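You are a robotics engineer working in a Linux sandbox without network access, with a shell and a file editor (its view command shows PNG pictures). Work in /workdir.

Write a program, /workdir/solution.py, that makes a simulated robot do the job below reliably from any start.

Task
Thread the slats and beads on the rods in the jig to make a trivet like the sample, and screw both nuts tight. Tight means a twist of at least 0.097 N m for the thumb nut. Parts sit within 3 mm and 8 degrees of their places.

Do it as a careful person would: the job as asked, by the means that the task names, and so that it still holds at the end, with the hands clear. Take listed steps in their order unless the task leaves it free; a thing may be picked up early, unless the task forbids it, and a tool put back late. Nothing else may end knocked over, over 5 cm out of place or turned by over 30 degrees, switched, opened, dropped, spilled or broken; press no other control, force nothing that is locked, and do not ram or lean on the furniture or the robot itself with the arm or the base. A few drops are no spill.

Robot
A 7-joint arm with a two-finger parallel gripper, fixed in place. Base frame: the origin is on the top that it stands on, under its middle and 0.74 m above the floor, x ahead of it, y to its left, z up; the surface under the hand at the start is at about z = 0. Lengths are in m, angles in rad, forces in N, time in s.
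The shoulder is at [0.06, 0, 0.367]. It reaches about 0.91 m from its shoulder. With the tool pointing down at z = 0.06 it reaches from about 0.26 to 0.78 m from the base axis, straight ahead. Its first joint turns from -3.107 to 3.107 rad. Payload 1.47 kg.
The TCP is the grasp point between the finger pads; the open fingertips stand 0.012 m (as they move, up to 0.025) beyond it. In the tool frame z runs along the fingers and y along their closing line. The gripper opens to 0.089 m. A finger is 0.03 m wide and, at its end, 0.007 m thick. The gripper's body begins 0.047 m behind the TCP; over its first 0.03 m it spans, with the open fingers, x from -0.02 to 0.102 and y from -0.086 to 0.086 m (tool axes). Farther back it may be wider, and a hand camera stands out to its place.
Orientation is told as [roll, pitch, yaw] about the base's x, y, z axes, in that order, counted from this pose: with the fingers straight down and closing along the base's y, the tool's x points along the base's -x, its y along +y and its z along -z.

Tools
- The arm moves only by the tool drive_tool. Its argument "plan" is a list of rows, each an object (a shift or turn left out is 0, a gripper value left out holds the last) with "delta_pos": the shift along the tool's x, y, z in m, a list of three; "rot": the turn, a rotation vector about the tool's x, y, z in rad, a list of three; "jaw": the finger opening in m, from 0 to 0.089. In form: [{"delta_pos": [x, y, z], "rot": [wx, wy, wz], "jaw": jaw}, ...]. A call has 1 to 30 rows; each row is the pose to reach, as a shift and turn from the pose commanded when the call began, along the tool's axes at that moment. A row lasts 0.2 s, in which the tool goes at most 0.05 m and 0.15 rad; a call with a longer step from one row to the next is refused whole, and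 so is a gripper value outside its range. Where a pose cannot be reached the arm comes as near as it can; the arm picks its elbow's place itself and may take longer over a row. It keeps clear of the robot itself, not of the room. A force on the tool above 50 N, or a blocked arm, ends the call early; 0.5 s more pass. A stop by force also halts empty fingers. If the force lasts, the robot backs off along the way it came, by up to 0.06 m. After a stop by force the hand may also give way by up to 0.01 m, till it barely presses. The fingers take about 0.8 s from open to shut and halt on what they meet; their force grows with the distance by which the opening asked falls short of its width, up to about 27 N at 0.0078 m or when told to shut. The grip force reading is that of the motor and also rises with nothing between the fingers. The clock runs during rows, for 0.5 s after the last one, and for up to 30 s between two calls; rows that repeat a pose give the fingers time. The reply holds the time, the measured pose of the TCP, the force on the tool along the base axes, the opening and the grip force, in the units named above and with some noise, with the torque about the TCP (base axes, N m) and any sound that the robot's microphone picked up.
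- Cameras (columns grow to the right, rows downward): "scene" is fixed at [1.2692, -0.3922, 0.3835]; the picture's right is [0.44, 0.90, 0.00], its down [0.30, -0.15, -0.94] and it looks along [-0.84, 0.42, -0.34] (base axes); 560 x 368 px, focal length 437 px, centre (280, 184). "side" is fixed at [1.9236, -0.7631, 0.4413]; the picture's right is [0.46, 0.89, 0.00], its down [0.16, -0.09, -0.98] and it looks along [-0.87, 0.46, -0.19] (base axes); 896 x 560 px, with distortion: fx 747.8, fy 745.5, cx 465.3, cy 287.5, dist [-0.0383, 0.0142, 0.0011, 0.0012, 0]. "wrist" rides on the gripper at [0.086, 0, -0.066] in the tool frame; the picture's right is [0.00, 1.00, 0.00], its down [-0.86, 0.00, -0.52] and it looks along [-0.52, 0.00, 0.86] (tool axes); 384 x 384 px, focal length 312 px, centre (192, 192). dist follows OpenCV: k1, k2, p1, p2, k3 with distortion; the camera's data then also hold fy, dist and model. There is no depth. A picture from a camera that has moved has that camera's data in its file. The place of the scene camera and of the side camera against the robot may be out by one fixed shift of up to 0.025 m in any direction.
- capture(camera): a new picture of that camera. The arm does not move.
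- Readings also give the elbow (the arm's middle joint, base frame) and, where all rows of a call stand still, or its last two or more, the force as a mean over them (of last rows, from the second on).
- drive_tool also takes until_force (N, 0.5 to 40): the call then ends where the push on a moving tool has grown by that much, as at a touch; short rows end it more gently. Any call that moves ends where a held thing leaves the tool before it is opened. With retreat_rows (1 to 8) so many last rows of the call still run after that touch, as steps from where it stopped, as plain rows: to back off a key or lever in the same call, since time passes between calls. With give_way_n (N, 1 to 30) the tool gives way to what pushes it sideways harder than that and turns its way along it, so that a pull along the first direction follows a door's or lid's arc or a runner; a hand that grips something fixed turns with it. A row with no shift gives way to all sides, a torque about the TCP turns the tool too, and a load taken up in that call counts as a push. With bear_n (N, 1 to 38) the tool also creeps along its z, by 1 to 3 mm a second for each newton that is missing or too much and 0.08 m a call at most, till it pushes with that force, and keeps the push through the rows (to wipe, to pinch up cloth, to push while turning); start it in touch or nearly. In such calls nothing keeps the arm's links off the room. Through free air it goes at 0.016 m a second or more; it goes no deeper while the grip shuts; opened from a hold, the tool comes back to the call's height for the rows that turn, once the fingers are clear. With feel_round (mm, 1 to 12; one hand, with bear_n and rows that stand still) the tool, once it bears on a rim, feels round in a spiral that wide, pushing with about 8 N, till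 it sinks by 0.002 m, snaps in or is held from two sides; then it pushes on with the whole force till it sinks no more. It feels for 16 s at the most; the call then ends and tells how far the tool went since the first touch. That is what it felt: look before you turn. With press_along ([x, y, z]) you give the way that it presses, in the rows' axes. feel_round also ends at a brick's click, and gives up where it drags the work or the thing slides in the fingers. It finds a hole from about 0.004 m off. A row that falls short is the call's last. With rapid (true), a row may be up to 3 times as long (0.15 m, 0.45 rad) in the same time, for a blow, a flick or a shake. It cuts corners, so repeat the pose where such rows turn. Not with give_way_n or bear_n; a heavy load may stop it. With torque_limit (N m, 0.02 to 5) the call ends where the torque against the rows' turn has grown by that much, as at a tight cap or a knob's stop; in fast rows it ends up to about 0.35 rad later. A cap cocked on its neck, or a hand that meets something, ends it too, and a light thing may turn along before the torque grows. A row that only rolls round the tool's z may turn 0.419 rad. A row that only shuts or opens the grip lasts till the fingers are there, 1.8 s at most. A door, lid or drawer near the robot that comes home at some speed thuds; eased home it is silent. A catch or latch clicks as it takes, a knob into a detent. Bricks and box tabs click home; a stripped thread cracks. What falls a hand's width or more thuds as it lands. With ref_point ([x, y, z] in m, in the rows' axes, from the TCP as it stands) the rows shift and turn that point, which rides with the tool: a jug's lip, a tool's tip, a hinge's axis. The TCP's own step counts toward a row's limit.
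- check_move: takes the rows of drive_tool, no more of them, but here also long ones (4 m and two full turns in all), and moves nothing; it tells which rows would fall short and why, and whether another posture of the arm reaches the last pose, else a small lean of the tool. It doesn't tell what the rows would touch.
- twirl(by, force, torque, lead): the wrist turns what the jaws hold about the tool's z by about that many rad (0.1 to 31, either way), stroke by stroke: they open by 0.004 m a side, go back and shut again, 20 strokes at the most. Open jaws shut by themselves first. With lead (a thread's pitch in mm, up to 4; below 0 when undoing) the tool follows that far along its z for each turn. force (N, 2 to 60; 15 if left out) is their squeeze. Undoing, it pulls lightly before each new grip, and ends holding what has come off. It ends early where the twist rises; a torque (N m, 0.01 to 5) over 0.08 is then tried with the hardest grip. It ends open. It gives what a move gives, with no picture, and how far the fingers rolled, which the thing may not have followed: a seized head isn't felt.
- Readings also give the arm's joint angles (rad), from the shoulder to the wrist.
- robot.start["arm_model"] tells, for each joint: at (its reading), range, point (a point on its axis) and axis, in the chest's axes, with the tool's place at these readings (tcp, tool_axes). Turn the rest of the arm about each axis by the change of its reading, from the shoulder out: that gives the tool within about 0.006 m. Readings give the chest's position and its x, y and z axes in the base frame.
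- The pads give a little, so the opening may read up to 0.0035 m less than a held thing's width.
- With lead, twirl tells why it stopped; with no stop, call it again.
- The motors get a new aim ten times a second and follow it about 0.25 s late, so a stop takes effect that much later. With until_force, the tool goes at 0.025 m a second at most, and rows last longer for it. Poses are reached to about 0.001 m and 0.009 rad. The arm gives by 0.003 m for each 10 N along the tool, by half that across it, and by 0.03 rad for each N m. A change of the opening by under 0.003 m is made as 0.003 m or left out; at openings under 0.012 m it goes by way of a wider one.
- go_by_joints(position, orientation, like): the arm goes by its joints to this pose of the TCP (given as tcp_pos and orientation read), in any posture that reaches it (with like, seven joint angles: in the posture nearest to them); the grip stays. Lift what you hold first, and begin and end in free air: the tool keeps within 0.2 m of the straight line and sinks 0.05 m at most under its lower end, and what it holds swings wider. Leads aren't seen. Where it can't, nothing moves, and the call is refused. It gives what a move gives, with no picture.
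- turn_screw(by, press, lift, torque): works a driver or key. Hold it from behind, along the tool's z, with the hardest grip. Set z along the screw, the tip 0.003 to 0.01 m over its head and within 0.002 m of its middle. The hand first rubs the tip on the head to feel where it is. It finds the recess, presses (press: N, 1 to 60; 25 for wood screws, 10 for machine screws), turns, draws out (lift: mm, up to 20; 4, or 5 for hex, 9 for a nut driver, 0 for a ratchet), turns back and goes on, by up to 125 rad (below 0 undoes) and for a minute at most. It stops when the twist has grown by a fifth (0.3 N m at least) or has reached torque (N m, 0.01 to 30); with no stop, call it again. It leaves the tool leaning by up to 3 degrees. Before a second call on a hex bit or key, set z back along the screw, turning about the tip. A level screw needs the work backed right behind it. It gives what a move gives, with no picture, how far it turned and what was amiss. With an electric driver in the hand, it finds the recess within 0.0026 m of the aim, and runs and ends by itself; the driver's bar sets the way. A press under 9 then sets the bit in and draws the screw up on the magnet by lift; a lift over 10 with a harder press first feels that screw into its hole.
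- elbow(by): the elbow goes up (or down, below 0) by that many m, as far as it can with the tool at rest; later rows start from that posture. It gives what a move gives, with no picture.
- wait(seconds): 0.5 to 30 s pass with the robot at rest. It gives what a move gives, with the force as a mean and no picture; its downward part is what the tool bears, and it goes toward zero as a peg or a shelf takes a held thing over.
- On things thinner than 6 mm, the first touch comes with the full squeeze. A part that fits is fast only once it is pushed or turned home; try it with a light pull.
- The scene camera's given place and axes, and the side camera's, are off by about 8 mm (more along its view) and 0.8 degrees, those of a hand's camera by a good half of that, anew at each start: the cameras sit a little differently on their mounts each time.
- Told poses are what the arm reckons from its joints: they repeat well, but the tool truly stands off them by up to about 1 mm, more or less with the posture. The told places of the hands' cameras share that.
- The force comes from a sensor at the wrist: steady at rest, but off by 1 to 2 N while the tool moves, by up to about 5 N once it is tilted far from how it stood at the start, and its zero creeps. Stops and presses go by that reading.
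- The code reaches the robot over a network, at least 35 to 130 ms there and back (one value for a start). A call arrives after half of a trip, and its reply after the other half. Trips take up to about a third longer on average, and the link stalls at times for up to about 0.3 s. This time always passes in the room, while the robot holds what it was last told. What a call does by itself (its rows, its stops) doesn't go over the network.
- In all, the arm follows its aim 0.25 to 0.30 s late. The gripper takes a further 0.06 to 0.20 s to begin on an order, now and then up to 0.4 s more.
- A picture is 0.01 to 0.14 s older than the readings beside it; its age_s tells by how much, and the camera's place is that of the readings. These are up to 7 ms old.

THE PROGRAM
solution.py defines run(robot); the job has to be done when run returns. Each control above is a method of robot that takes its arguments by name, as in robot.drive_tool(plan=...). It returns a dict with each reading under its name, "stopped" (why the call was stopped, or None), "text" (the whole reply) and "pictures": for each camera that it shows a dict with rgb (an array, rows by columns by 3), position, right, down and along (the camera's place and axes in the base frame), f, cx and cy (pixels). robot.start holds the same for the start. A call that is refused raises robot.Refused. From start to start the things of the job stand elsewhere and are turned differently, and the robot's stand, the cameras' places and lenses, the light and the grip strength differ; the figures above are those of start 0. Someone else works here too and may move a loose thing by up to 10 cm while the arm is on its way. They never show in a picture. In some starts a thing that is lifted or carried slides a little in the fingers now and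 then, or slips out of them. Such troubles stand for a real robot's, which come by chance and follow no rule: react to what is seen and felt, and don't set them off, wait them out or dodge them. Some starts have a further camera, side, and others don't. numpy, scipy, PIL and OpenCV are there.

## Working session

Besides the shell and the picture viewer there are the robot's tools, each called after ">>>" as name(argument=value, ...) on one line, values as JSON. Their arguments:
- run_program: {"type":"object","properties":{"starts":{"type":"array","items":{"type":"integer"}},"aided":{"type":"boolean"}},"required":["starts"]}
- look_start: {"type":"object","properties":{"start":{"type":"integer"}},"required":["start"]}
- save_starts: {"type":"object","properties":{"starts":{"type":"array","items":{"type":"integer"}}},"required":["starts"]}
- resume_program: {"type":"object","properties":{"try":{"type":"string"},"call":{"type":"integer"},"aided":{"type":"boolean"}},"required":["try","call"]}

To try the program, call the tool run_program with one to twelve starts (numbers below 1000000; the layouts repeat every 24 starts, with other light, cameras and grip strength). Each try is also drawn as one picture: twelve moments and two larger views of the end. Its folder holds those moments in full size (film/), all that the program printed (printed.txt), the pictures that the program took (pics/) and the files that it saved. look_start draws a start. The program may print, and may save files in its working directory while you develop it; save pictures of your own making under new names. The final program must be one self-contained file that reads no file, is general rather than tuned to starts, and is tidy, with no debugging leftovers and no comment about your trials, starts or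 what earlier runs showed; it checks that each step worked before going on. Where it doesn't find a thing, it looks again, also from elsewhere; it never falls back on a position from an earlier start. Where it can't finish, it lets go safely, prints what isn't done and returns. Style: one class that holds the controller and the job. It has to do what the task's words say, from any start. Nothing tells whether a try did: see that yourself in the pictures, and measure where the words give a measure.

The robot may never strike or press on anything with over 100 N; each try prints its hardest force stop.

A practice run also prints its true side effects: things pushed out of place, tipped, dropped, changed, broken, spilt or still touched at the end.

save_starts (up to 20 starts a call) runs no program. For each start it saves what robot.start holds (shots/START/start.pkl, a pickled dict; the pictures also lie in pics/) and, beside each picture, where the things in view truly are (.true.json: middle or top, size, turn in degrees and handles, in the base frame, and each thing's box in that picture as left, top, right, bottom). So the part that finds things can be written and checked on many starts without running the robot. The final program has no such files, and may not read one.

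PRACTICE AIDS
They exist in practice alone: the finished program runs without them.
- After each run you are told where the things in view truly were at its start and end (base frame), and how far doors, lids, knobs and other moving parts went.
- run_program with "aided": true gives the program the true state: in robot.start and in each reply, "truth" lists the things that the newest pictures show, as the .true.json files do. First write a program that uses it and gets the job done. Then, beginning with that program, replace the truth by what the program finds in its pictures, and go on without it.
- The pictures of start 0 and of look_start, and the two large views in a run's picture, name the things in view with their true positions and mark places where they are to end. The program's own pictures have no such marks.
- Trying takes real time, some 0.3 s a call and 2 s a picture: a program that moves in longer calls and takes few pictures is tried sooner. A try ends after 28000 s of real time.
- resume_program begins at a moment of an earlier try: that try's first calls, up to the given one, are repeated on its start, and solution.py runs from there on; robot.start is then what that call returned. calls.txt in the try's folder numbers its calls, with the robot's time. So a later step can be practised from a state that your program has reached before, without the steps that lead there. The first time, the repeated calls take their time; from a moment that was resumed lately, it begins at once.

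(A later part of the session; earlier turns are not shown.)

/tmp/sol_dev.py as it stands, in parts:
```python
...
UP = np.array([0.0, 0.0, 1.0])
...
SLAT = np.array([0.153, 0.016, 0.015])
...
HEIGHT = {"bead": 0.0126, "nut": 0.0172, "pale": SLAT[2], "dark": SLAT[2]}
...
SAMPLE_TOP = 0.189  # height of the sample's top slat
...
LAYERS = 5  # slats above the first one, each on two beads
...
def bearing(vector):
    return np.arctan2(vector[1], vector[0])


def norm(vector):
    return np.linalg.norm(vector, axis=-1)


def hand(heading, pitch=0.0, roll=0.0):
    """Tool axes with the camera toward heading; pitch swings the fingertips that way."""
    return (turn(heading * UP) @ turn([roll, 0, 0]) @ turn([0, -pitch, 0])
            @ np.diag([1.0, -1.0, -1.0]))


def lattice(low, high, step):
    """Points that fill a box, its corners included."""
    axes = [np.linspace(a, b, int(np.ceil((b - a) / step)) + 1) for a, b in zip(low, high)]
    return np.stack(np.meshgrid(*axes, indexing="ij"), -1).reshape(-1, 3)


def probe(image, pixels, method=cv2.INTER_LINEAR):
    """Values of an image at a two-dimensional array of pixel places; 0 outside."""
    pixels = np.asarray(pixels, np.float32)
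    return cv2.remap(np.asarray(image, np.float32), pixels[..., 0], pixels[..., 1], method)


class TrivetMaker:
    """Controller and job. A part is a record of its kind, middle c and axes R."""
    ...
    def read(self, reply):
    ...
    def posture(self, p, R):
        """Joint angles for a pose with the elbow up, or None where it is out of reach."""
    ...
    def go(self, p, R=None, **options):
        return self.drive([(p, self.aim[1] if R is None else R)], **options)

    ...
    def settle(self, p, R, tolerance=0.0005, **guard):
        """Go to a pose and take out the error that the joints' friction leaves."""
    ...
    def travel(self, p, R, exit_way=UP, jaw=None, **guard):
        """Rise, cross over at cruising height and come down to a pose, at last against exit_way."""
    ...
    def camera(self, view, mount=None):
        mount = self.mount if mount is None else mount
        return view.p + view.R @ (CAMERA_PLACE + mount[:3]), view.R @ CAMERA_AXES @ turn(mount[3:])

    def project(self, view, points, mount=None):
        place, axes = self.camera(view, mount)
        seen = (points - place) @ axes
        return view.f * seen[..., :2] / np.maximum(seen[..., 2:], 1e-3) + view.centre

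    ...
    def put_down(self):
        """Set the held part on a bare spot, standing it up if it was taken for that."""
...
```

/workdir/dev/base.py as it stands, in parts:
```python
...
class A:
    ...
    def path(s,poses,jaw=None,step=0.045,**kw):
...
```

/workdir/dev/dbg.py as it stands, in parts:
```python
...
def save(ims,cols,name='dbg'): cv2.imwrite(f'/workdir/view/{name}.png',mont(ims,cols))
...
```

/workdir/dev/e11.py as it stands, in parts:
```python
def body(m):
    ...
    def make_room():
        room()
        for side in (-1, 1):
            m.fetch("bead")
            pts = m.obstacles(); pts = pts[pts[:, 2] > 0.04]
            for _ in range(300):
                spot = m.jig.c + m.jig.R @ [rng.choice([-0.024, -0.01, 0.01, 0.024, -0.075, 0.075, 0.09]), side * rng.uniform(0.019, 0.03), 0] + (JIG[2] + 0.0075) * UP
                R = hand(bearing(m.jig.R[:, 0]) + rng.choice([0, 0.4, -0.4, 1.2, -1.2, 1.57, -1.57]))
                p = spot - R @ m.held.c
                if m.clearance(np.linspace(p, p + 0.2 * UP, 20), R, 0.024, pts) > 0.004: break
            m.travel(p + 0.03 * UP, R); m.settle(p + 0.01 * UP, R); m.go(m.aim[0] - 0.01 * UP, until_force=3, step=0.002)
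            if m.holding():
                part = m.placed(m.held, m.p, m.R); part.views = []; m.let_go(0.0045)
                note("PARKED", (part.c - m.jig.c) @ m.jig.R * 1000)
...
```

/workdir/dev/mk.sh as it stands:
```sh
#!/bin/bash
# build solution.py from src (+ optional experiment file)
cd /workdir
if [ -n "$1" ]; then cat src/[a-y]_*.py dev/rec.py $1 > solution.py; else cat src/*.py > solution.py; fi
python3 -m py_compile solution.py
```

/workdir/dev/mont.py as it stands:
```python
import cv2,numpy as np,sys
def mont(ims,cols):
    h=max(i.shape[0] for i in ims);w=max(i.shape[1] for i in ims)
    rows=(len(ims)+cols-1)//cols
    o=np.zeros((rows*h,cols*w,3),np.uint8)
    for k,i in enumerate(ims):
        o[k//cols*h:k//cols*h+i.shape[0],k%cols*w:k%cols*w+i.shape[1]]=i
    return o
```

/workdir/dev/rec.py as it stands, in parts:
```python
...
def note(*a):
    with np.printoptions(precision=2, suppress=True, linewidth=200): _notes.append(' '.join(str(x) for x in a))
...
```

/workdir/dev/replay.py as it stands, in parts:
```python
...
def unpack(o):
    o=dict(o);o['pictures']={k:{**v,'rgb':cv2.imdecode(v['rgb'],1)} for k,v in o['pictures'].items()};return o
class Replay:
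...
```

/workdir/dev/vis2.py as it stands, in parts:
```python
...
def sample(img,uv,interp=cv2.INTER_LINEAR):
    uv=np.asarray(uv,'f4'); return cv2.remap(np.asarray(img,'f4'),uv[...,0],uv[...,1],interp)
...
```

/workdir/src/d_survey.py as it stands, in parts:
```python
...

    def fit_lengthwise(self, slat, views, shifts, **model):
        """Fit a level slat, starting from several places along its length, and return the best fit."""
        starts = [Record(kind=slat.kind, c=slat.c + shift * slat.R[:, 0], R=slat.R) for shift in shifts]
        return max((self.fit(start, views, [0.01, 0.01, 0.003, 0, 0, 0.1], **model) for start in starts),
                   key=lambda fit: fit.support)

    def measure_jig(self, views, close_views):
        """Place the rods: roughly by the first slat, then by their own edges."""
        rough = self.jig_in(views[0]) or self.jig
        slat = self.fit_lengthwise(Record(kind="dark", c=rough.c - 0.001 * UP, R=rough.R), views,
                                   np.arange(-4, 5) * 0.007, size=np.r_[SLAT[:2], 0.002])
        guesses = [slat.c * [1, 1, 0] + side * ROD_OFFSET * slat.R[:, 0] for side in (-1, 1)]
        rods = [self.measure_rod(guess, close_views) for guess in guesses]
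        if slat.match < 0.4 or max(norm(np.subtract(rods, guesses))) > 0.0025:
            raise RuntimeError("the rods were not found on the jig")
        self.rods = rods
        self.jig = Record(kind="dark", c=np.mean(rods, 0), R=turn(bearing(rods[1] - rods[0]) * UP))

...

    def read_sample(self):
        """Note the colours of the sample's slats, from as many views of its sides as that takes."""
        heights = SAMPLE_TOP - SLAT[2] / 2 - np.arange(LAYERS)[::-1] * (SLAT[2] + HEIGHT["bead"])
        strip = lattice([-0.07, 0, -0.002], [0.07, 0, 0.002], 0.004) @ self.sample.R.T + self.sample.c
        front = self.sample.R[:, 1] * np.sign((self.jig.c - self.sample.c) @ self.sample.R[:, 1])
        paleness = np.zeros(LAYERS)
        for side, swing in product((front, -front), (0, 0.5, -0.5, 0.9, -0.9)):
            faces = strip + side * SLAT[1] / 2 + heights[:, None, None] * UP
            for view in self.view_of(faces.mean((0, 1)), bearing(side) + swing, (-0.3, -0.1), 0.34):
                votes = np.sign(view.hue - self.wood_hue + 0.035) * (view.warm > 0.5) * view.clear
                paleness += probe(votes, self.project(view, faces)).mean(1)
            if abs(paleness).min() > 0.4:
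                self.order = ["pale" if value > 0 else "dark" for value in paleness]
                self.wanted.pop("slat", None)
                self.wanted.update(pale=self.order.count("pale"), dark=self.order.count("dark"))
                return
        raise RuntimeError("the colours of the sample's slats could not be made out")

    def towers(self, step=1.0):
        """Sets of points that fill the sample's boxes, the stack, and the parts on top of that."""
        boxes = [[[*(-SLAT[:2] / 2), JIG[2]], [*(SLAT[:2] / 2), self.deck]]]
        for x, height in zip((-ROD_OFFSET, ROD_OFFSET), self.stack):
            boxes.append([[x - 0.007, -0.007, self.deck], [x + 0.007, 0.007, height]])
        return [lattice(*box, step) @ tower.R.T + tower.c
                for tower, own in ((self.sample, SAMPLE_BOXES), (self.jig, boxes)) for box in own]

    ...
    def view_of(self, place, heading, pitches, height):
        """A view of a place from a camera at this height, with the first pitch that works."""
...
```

```bash
cd /workdir; python3 - <<'EOF'
s=open('src/d_survey.py').read(); old=open('/tmp/src_v3/d_survey.py').read()
a=s.index('    def fit_lengthwise'); b=s.index('    def towers(')
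a0=old.index('    def measure_jig'); b0=old.index('    def towers(')
new='''    def read_sample(self):
        """Note the colours of the sample's slats, and where they end, from views of its sides."""
        heights = SAMPLE_TOP - SLAT[2] / 2 - np.arange(LAYERS)[::-1] * (SLAT[2] + HEIGHT["bead"])
        along = self.sample.c + np.arange(-75, 76)[:, None] * 0.002 * self.sample.R[:, 0]
        front = self.sample.R[:, 1] * np.sign((self.jig.c - self.sample.c) @ self.sample.R[:, 1])
        votes = np.zeros((LAYERS, len(along)))
        for side, swing in product((front, -front), (0, 0.5, -0.5, 0.9, -0.9)):
            faces = along + side * SLAT[1] / 2 + heights[:, None, None] * UP
            for view in self.view_of(faces.mean((0, 1)), bearing(side) + swing, (-0.3, -0.1), 0.34):
                pale_or_dark = np.sign(view.hue - self.wood_hue + 0.035) * (view.warm > 0.5) * view.clear
                votes += probe(pale_or_dark, self.project(view, faces))
            paleness = ndimage.uniform_filter1d(votes, round(SLAT[0] / 0.002), mode="constant")
            middle = abs(paleness).sum(0).argmax()
            if abs(paleness[:, middle]).min() > 0.4:
                self.sample.c = along[middle]
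                self.order = ["pale" if value > 0 else "dark" for value in paleness[:, middle]]
                self.wanted.pop("slat", None)
                self.wanted.update(pale=self.order.count("pale"), dark=self.order.count("dark"))
                return
        raise RuntimeError("the colours of the sample's slats could not be made out")

'''
open('src/d_survey.py','w').write(s[:a]+old[a0:b0]+new+s[b:])
EOF
diff /tmp/src_v3/d_survey.py src/d_survey.py | grep -c '^<'
cd dev; cat > t_s5.py <<'EOF'
from dbg import *
import glob
ims=[]
for f in sorted(glob.glob('/tmp/bear/034*.pkl')):
    r=os.path.basename(f)[:-4]
    R=Replay(r); m=TrivetMaker(R); st,views=pickle.load(open(f,'rb')); vars(m).update(st)
    old=m.sample.c.copy()
    i=next(i for i,l in enumerate(R.log) if l[0]=='capture' and i>views[-1].i)
    j=max(k for k in range(i) if 'finger_gap' in R.log[k][2]); m.read(R.log[j][2])
    pic=unpack(R.log[i][2])['pictures']['wrist']; v=m.view(pic); n=[0]
    def vo(*a): n[0]+=1; return [v]
    m.view_of=vo; m.read_sample()
    heights = SAMPLE_TOP - SLAT[2] / 2 - np.arange(LAYERS)[::-1] * (SLAT[2] + HEIGHT["bead"])
    side=m.sample.R[:,1]*np.sign((m.camera(v)[0]-m.sample.c)@m.sample.R[:,1])
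    faces = lattice([-0.0765, 0, 0], [0.0765, 0, 0], 0.002) @ m.sample.R.T + m.sample.c + side * SLAT[1] / 2 + heights[:, None, None] * UP
    px=m.project(v,faces)
    print(r,n,m.order,'moved %.0f'%(1000*norm(old-m.sample.c)),probe(np.sign(v.hue - m.wood_hue + 0.035) * (v.warm > 0.5) * v.clear,px).mean(1))
    im=pic['rgb'][...,::-1].copy()
    for q in px[:,[0,-1]].reshape(-1,2): cv2.circle(im,tuple(q.round().astype(int)),1,(0,255,0),-1)
    ims.append(im[80:310,50:384])
save(ims,4)
EOF
python3 t_s5.py
```

```text
1
034_start240 [1] ['pale', 'dark', 'pale', 'dark', 'pale'] moved 2 [ 0.97 -0.96  0.98 -0.97  0.97]
034_start241 [1] ['pale', 'dark', 'pale', 'dark', 'pale'] moved 2 [ 1.   -0.97  0.97 -0.97  0.98]
034_start242 [1] ['pale', 'dark', 'pale', 'dark', 'pale'] moved 0 [ 0.99 -0.95  0.98 -0.96  0.97]
034_start243 [1] ['pale', 'dark', 'pale', 'dark', 'pale'] moved 2 [ 0.98 -0.97  0.99 -0.97  0.98]
034_start244 [1] ['pale', 'dark', 'pale', 'dark', 'pale'] moved 2 [ 1.   -0.96  0.97 -0.96  0.99]
034_start245 [1] ['pale', 'dark', 'pale', 'dark', 'pale'] moved 44 [ 0.98 -0.85  0.96 -0.89  0.97]
034_start246 [1] ['pale', 'dark', 'pale', 'dark', 'pale'] moved 2 [ 0.99 -0.96  0.97 -0.96  0.98]
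034_start247 [1] ['pale', 'dark', 'pale', 'dark', 'pale'] moved 36 [ 1.   -0.97  0.99 -0.97  0.99]
034_start248 [1] ['pale', 'dark', 'pale', 'dark', 'pale'] moved 8 [ 1.   -0.95  0.98 -0.97  0.99]
034_start249 [1] ['pale', 'dark', 'pale', 'dark', 'pale'] moved 2 [ 0.99 -0.95  0.97 -0.92  0.98]
034_start250 [1] ['pale', 'dark', 'pale', 'dark', 'pale'] moved 0 [ 1.   -0.96  0.97 -0.97  0.99]
034_start251 [1] ['pale', 'dark', 'pale', 'dark', 'pale'] moved 0 [ 1.   -0.96  0.97 -0.87  0.98]
```

View /workdir/view/dbg.png

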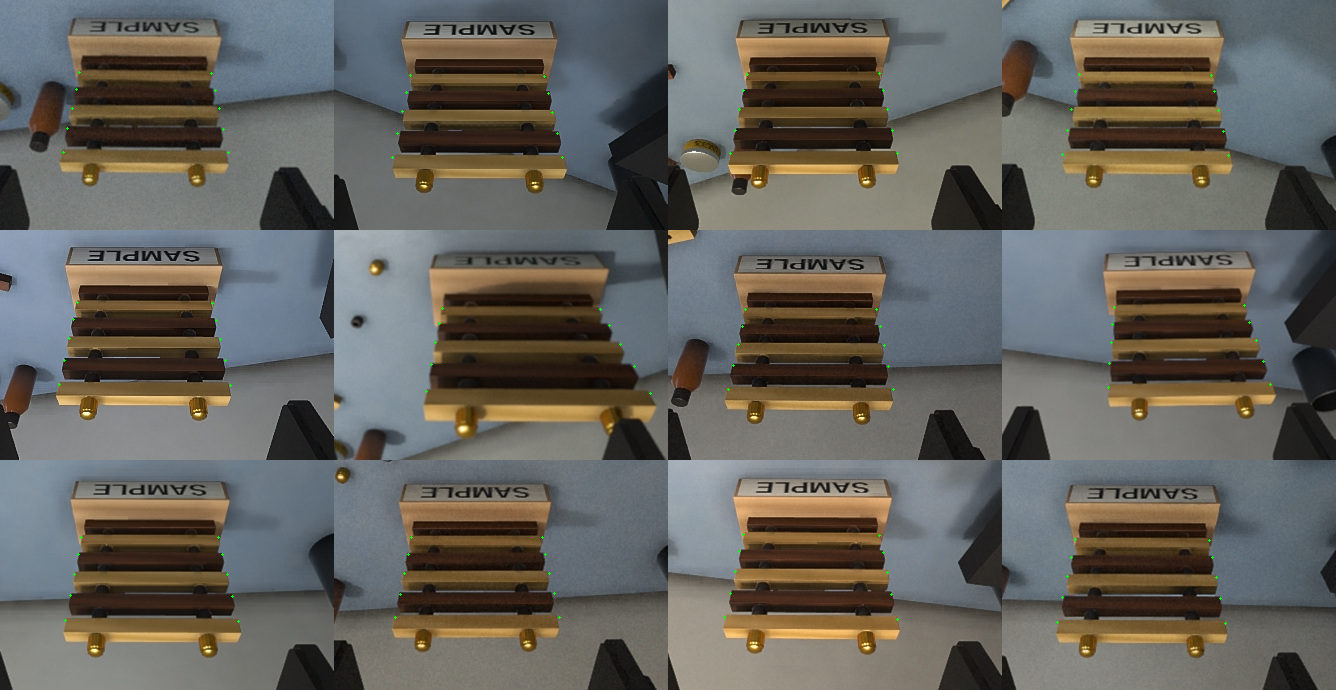

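```bash
cd /workdir; python3 - <<'EOF'
s=open('dev/e11.py').read()
s=s.replace("for _ in range(300):","for _ in range(1500):")
s=s.replace("R = hand(bearing(m.jig.R[:, 0]) + rng.choice([0, 0.4, -0.4, 1.2, -1.2, 1.57, -1.57]))","R = hand(bearing(m.jig.R[:, 0]) + rng.choice([0, 0.4, -0.4, 1.2, -1.2, 1.57, -1.57]))")
s=s.replace("""> 0.004: break
            m.travel(p + 0.03 * UP, R); m.settle(p + 0.01 * UP, R); m.go(m.aim[0] - 0.01 * UP, until_force=3, step=0.002)
""","""> 0.002 and m.posture(p, R) is not None: break
            else:
                note("NO SPOT"); m.put_down(); continue
            if not m.travel(p + 0.03 * UP, R, until_force=6):
                note("PARK TOUCH"); m.put_down(); continue
            m.settle(p + 0.01 * UP, R, until_force=4); m.go(m.aim[0] - 0.01 * UP, until_force=3, step=0.002)
""")
s=s.replace("rng.choice([-0.024, -0.01, 0.01, 0.024, -0.075, 0.075, 0.09])","rng.choice([-0.024, -0.01, 0.01, 0.024])")
open('dev/e11.py','w').write(s)
EOF
dev/mk.sh dev/e11.py
```

```text
(no output)
```

>>> run_program(starts=[184,176,173,175], aided=true)

```text
start 184: the program ran to its end; ended at 934 s after 605 calls; force stops 0; side effects: none; picture: runs/035_start184/film.png
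truly, at the start (base frame, m): black bead middle [0.207, 0.102, 0.006], turned 138.0 degrees; black bead middle [0.643, 0.358, 0.006], turned -169.0 degrees; pale slat middle [0.376, 0.732, 0.008], turned 34.0 degrees; black bead middle [0.249, 0.372, 0.006], turned 13.0 degrees; black bead middle [0.261, 0.429, 0.006], turned 22.0 degrees; dark slat middle [0.696, 0.455, 0.008], turned -56.0 degrees; black bead middle [0.389, 0.085, 0.006], turned 163.0 degrees; black bead middle [0.198, 0.202, 0.018], turned 99.0 degrees; pale slat middle [0.551, 0.408, 0.008], turned 38.0 degrees; black bead middle [0.203, 0.392, 0.006], turned -155.0 degrees; black bead middle [0.37, 0.264, 0.006], turned 178.0 degrees; dark slat middle [0.457, 0.649, 0.008], turned -95.0 degrees; black bead middle [0.597, 0.321, 0.006], turned -78.0 degrees; black bead middle [0.146, 0.245, 0.006], turned -121.0 degrees; pale slat middle [0.31, 0.573, 0.008], turned -8.0 degrees; thumb nut middle [0.461, 0.248, 0.009], turned -92.0 degrees
truly, at the end (base frame, m): black bead middle [0.459, 0.428, 0.143], turned 171.0 degrees; black bead middle [0.459, 0.428, 0.088], turned -170.0 degrees; pale slat middle [0.425, 0.394, 0.157], turned -135.0 degrees; black bead middle [0.459, 0.428, 0.033], turned -36.0 degrees; black bead middle [0.391, 0.36, 0.033], turned 56.0 degrees; dark slat middle [0.425, 0.394, 0.129], turned -135.0 degrees; black bead middle [0.391, 0.36, 0.143], turned -146.0 degrees; black bead middle [0.391, 0.36, 0.115], turned 113.0 degrees; pale slat middle [0.425, 0.394, 0.047], turned 45.0 degrees; black bead middle [0.459, 0.428, 0.061], turned -180.0 degrees; black bead middle [0.392, 0.36, 0.088], turned -170.0 degrees; dark slat middle [0.425, 0.394, 0.074], turned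 45.0 degrees; black bead middle [0.391, 0.36, 0.061], turned -43.0 degrees; black bead middle [0.459, 0.429, 0.115], turned -85.0 degrees; pale slat middle [0.425, 0.394, 0.102], turned 45.0 degrees; thumb nut middle [0.461, 0.248, 0.009], turned -92.0 degrees
A bead part could not be taken from where it was seen.
stack done, searches 1

start 176: the program ran to its end; ended at 831 s after 575 calls; force stops 0; side effects: none; picture: runs/035_start176/film.png
truly, at the start (base frame, m): black bead middle [0.128, -0.412, 0.006], turned 45.0 degrees; black bead middle [0.479, -0.309, 0.006], turned 23.0 degrees; pale slat middle [0.477, -0.648, 0.018], turned 157.0 degrees; black bead middle [0.367, -0.272, 0.006], turned -130.0 degrees; black bead middle [0.092, -0.278, 0.018], turned 73.0 degrees; dark slat middle [0.331, -0.552, 0.008], turned -104.0 degrees; black bead middle [0.308, -0.442, 0.006], turned 27.0 degrees; black bead middle [0.058, -0.234, 0.018], turned -3.0 degrees; pale slat middle [0.567, -0.279, 0.008], turned 105.0 degrees; black bead middle [0.088, -0.184, 0.018], turned 129.0 degrees; black bead middle [0.288, -0.469, 0.006], turned -114.0 degrees; dark slat middle [0.477, -0.458, 0.008], turned 44.0 degrees; black bead middle [0.243, -0.3, 0.006], turned -103.0 degrees; black bead middle [0.412, -0.229, 0.006], turned -161.0 degrees; pale slat middle [0.645, -0.546, 0.017], turned -157.0 degrees; thumb nut middle [0.51, -0.354, 0.009], turned 80.0 degrees
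truly, at the end (base frame, m): black bead middle [0.325, -0.355, 0.115], turned 78.0 degrees; black bead middle [0.393, -0.423, 0.061], turned 27.0 degrees; pale slat middle [0.359, -0.389, 0.047], turned 135.0 degrees; black bead middle [0.325, -0.355, 0.033], turned -134.0 degrees; black bead middle [0.393, -0.423, 0.115], turned 112.0 degrees; dark slat middle [0.359, -0.389, 0.129], turned -45.0 degrees; black bead middle [0.325, -0.356, 0.061], turned 76.0 degrees; black bead middle [0.325, -0.355, 0.143], turned 34.0 degrees; pale slat middle [0.359, -0.389, 0.102], turned 135.0 degrees; black bead middle [0.393, -0.423, 0.143], turned 157.0 degrees; black bead middle [0.393, -0.423, 0.033], turned -111.0 degrees; dark slat middle [0.359, -0.389, 0.074], turned 135.0 degrees; black bead middle [0.325, -0.356, 0.088], turned -102.0 degrees; black bead middle [0.393, -0.423, 0.088], turned -166.0 degrees; pale slat middle [0.36, -0.39, 0.157], turned 135.0 degrees; thumb nut middle [0.51, -0.354, 0.009], turned 80.0 degrees
A bead part could not be taken from where it was seen.
stack done, searches 1

start 173: the program ran to its end; ended at 750 s after 518 calls; force stops 0; side effects: none; picture: runs/035_start173/film.png
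truly, at the start (base frame, m): black bead middle [0.301, 0.055, 0.006], turned -121.0 degrees; black bead middle [0.492, -0.171, 0.006], turned 137.0 degrees; pale slat middle [0.739, -0.085, 0.016], turned -3.0 degrees; black bead middle [0.659, -0.129, 0.006], turned 100.0 degrees; black bead middle [0.462, 0.112, 0.006], turned 34.0 degrees; dark slat middle [0.754, -0.208, 0.008], turned 146.0 degrees; black bead middle [0.182, -0.216, 0.006], turned 126.0 degrees; black bead middle [0.445, -0.202, 0.006], turned 173.0 degrees; pale slat middle [0.597, 0.017, 0.008], turned 12.0 degrees; black bead middle [0.439, -0.136, 0.006], turned 162.0 degrees; black bead middle [0.258, -0.252, 0.006], turned -83.0 degrees; dark slat middle [0.848, 0.143, 0.008], turned -126.0 degrees; black bead middle [0.527, -0.157, 0.006], turned 89.0 degrees; black bead middle [0.339, 0.021, 0.006], turned -171.0 degrees; pale slat middle [0.621, 0.143, 0.008], turned -66.0 degrees; thumb nut middle [0.393, 0.067, 0.009], turned 3.0 degrees
truly, at the end (base frame, m): black bead middle [0.578, -0.072, 0.115], turned -114.0 degrees; black bead middle [0.578, -0.072, 0.033], turned 155.0 degrees; pale slat middle [0.53, -0.072, 0.102], turned 0.0 degrees; black bead middle [0.578, -0.072, 0.061], turned 110.0 degrees; black bead middle [0.482, -0.072, 0.115], turned 22.0 degrees; dark slat middle [0.53, -0.072, 0.074], turned 179.0 degrees; black bead middle [0.578, -0.073, 0.143], turned -170.0 degrees; black bead middle [0.482, -0.072, 0.061], turned -171.0 degrees; pale slat middle [0.53, -0.072, 0.047], turned 0.0 degrees; black bead middle [0.578, -0.072, 0.088], turned -114.0 degrees; black bead middle [0.482, -0.071, 0.143], turned -23.0 degrees; dark slat middle [0.53, -0.072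, 0.129], turned 179.0 degrees; black bead middle [0.482, -0.072, 0.033], turned 128.0 degrees; black bead middle [0.482, -0.072, 0.088], turned -176.0 degrees; pale slat middle [0.531, -0.072, 0.157], turned -1.0 degrees; thumb nut middle [0.393, 0.067, 0.009], turned 3.0 degrees
stack done, searches 0

start 175: the program ran to its end; ended at 753 s after 493 calls; force stops 0; side effects: none; picture: runs/035_start175/film.png
truly, at the start (base frame, m): black bead middle [0.431, -0.219, 0.006], turned 26.0 degrees; black bead middle [0.463, -0.163, 0.006], turned -30.0 degrees; pale slat middle [0.838, -0.048, 0.016], turned -7.0 degrees; black bead middle [0.476, 0.085, 0.006], turned -155.0 degrees; black bead middle [0.368, -0.138, 0.006], turned 81.0 degrees; dark slat middle [0.587, -0.165, 0.008], turned 13.0 degrees; black bead middle [0.406, -0.103, 0.006], turned 8.0 degrees; black bead middle [0.348, 0.061, 0.006], turned -155.0 degrees; pale slat middle [0.68, -0.232, 0.008], turned 167.0 degrees; black bead middle [0.411, 0.143, 0.006], turned -143.0 degrees; black bead middle [0.414, 0.053, 0.006], turned -119.0 degrees; dark slat middle [0.733, 0.169, 0.008], turned 93.0 degrees; black bead middle [0.289, 0.087, 0.006], turned -31.0 degrees; black bead middle [0.339, -0.203, 0.006], turned -12.0 degrees; pale slat middle [0.584, 0.069, 0.008], turned -35.0 degrees; thumb nut middle [0.206, -0.214, 0.009], turned -37.0 degrees
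truly, at the end (base frame, m): black bead middle [0.431, -0.022, 0.143], turned 61.0 degrees; black bead middle [0.527, -0.022, 0.061], turned -22.0 degrees; pale slat middle [0.479, -0.022, 0.157], turned 0.0 degrees; black bead middle [0.528, -0.022, 0.033], turned -153.0 degrees; black bead middle [0.432, -0.022, 0.061], turned 134.0 degrees; dark slat middle [0.479, -0.021, 0.074], turned 0.0 degrees; black bead middle [0.431, -0.022, 0.088], turned 13.0 degrees; black bead middle [0.432, -0.022, 0.033], turned -145.0 degrees; pale slat middle [0.48, -0.022, 0.102], turned 180.0 degrees; black bead middle [0.431, -0.022, 0.115], turned -158.0 degrees; black bead middle [0.527, -0.022, 0.143], turned -124.0 degrees; dark slat middle [0.48, -0.022, 0.129], turned 0.0 degrees; black bead middle [0.528, -0.022, 0.088], turned -61.0 degrees; black bead middle [0.527, -0.022, 0.115], turned 23.0 degrees; pale slat middle [0.479, -0.022, 0.047], turned 0.0 degrees; thumb nut middle [0.206, -0.214, 0.009], turned -37.0 degrees
stack done, searches 0
```

```bash
cd /workdir; grep -nE "PARK|NO SPOT|passed its limit|leant|list_strays|pick.*False|sq None" runs/035_*/notes.txt | cut -c1-170; cd dev; python3 t_wr2.py 035; cd ..; dev/mk.sh; python3 -m pyflakes solution.py 2>&1 | head; awk 'length>120' solution.py | wc -l; grep -nE "note\(|pickle|open\(|truth|start [0-9]" solution.py; md5sum solution.py; cp solution.py /tmp/final_v4.py
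```

```text
runs/035_start173/notes.txt:24:NO SPOT
runs/035_start173/notes.txt:31:NO SPOT
runs/035_start175/notes.txt:24:NO SPOT
runs/035_start175/notes.txt:31:NO SPOT
runs/035_start176/notes.txt:24:NO SPOT
runs/035_start176/notes.txt:33:NO SPOT
runs/035_start176/notes.txt:77: #230 pick(bead[ 480.  -309.2    6.3] y0 t0 m0.79 h1.46 v6) -> False gap 28.0 held None 
runs/035_start184/notes.txt:24:NO SPOT
runs/035_start184/notes.txt:29:#76 pick(bead[249.2 372.6   6.3] y0 t0 m0.94 h1.04 v11) -> False gap 28.5 held None 
runs/035_start184/notes.txt:52:NO SPOT
4 runs

python3.13: No module named pyflakes
0
9550097c00754624afa50b9f4bb1d07d  solution.py
```

```bash
cd /workdir; sed -n 24,50p runs/035_start184/notes.txt | cut -c1-200; echo; sed -n 73,95p runs/035_start176/notes.txt | cut -c1-200
```

```text
NO SPOT
    #64 drive stopped at [460.1 180.3  28.5] aim [460.24 180.11  22.5 ] F [-0.3  0.1  0.5] stopped in row 17: the force on the tool changed by as much as was asked; the commanded po
#66 put_down() -> None  
 #66 grip_for(bead[249.2 372.6   6.3] y0 t0 m0.94 h1.04 v11) -> pose[249. 373.  28.] tilt 0 gap 28 cost 0.0 room 17.8 sq True  
 #76 measure(bead[249.2 372.6   6.3] y0 t0 m0.94 h1.04 v11, [3]) -> False TRUE black bead [203. 392.   6.] y-155 t0 
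#76 pick(bead[249.2 372.6   6.3] y0 t0 m0.94 h1.04 v11) -> False gap 28.5 held None 
#98 take_stock([10]) -> None 
      pale[551.3 408.7   7.5] y39 t0 m0.75 h1.14 v4
      pale[310.3 573.3   7.5] y172 t0 m0.85 h1.06 v3
      dark[457.4 648.9   7.5] y86 t0 m0.81 h1.08 v4
      dark[695.9 455.5   7.5] y124 t0 m0.77 h0.94 v4
      pale[376.3 733.8  12.4] y34 t12 m0.96 h0.52 v2
      nut[494.7 232.8   8.6] y0 t0 m0.87 h0.00 v4
      nut[461.7 247.7   8.6] y0 t0 m0.78 h0.00 v4
      bead[198.4 202.3  18.3] y0 t0 m0.94 h0.98 v6
      bead[146.8 245.5   6.3] y0 t0 m0.93 h0.97 v5
      bead[203.5 392.1   6.3] y0 t0 m0.91 h0.61 v5
      bead[207.5 102.2   6.3] y0 t0 m0.91 h0.97 v4
      bead[261.4 428.8   6.3] y0 t0 m0.93 h0.74 v4
      bead[644.1 358.    6.3] y0 t0 m0.96 h0.57 v4
      bead[389.7  84.5   6.3] y0 t0 m0.95 h0.79 v3
      bead[234.4 435.5   6.9] y148 t90 m0.89 h0.86 v3
      bead[597.4 321.8   6.3] y0 t0 m0.96 h0.53 v3
      bead[459.2 179.3   6.3] y0 t0 m0.98 h0.35 v2 
 #98 grip_for(bead[261.4 428.8   6.3] y0 t0 m0.93 h0.74 v4) -> pose[261. 429.  28.] tilt 0 gap 28 cost 0.6 room 4.8 sq True  
 #107 measure(bead[262.1 429.2   6.3] y0 t0 m0.81 h1.34 v4, [3]) -> True TRUE black bead [261. 429.   6.] y22 t0 
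 #107 grip_for(bead[262.1 429.2   6.3] y0 t0 m0.81 h1.34 v4) -> pose[262. 429.  28.] tilt 0 gap 28 cost 0.5 room 5.6 sq True  

#216 add(bead, [0]) -> None  
  #216 grip_for(bead[ 479.1 -308.5    6.3] y0 t0 m0.93 h0.91 v6) -> pose[ 479. -309.   28.] tilt 0 gap 28 cost 0.0 room 20.0 sq True  
  #225 measure(bead[ 480.  -309.2    6.3] y0 t0 m0.79 h1.46 v6, [3]) -> True TRUE black bead [ 479. -309.    6.] y23 t0 
  #225 grip_for(bead[ 480.  -309.2    6.3] y0 t0 m0.79 h1.46 v6) -> pose[ 480. -309.   28.] tilt 0 gap 28 cost 0.0 room 20.0 sq True  
 #230 pick(bead[ 480.  -309.2    6.3] y0 t0 m0.79 h1.46 v6) -> False gap 28.0 held None 
 #260 take_stock([10]) -> None 
      dark[ 477.4 -457.8    7.5] y44 t0 m0.84 h1.39 v6
      dark[ 331.1 -551.5    7.5] y76 t0 m0.80 h1.32 v4
      pale[ 567.2 -278.3    7.5] y105 t0 m0.92 h1.36 v3
      pale[ 644.1 -543.9   18.1] y24 t9 m0.86 h1.15 v4
      nut[ 509.9 -353.7    8.6] y0 t0 m0.93 h0.00 v5
      nut[  82.6 -353.7    8.6] y0 t0 m0.96 h0.00 v4
      bead[ 159.8 -339.5    6.3] y0 t0 m0.93 h0.79 v5
      bead[ 395.1 -291.1    6.3] y0 t0 m0.93 h0.94 v5
      bead[  92.  -277.    18.3] y0 t0 m0.95 h0.79 v4
      bead[ 411.9 -228.6    6.3] y0 t0 m0.95 h0.55 v4
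      bead[ 127.5 -410.9    6.3] y0 t0 m0.95 h0.42 v3
      bead[  58.1 -233.5   18.3] y0 t0 m0.96 h1.22 v3
      bead[  87.9 -183.1   18.3] y0 t0 m0.95 h1.13 v2 
  #260 grip_for(bead[ 395.1 -291.1    6.3] y0 t0 m0.93 h0.94 v5) -> pose[ 395. -291.   28.] tilt 0 gap 28 cost 0.0 room 20.0 sq True  
  #269 measure(bead[ 395.8 -291.5    6.3] y0 t0 m0.79 h1.36 v5, [3]) -> True TRUE black bead [ 395. -291.    6.] y13 t0 
  #269 grip_for(bead[ 395.8 -291.5    6.3] y0 t0 m0.79 h1.36 v5) -> pose[ 396. -291.   28.] tilt 0 gap 28 cost 0.0 room 20.0 sq True  
 #273 pick(bead[ 395.8 -291.5    6.3] y0 t0 m0.79 h1.36 v5) -> True gap 14.0 held bead[-0.6  0.  21.7] y90 t0 m0.79 h1.36 v5 
```

```bash
cd /workdir; grep -hE "grip_for.*room (-|[0-2]\.)" runs/035_*/notes.txt | cut -c1-150 | head; md5sum solution.py; cat /tmp/m24.py
```

```text
9550097c00754624afa50b9f4bb1d07d  solution.py
import sys,glob,cv2,numpy as np
sys.path.insert(0,'dev')
from mont import mont
tag=sys.argv[1]
ds=sorted(glob.glob('runs/%s_*'%tag))
ims=[]
for d in ds:
    im=cv2.imread(sorted(glob.glob(d+'/film/*'))[-1])
    cv2.putText(im,d[-8:],(5,20),0,0.6,(0,255,255),2)
    ims.append(im)
cv2.imwrite('/tmp/endA.png',mont(ims[:6],2))
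cv2.imwrite('/tmp/endB.png',mont(ims[6:],2))
```

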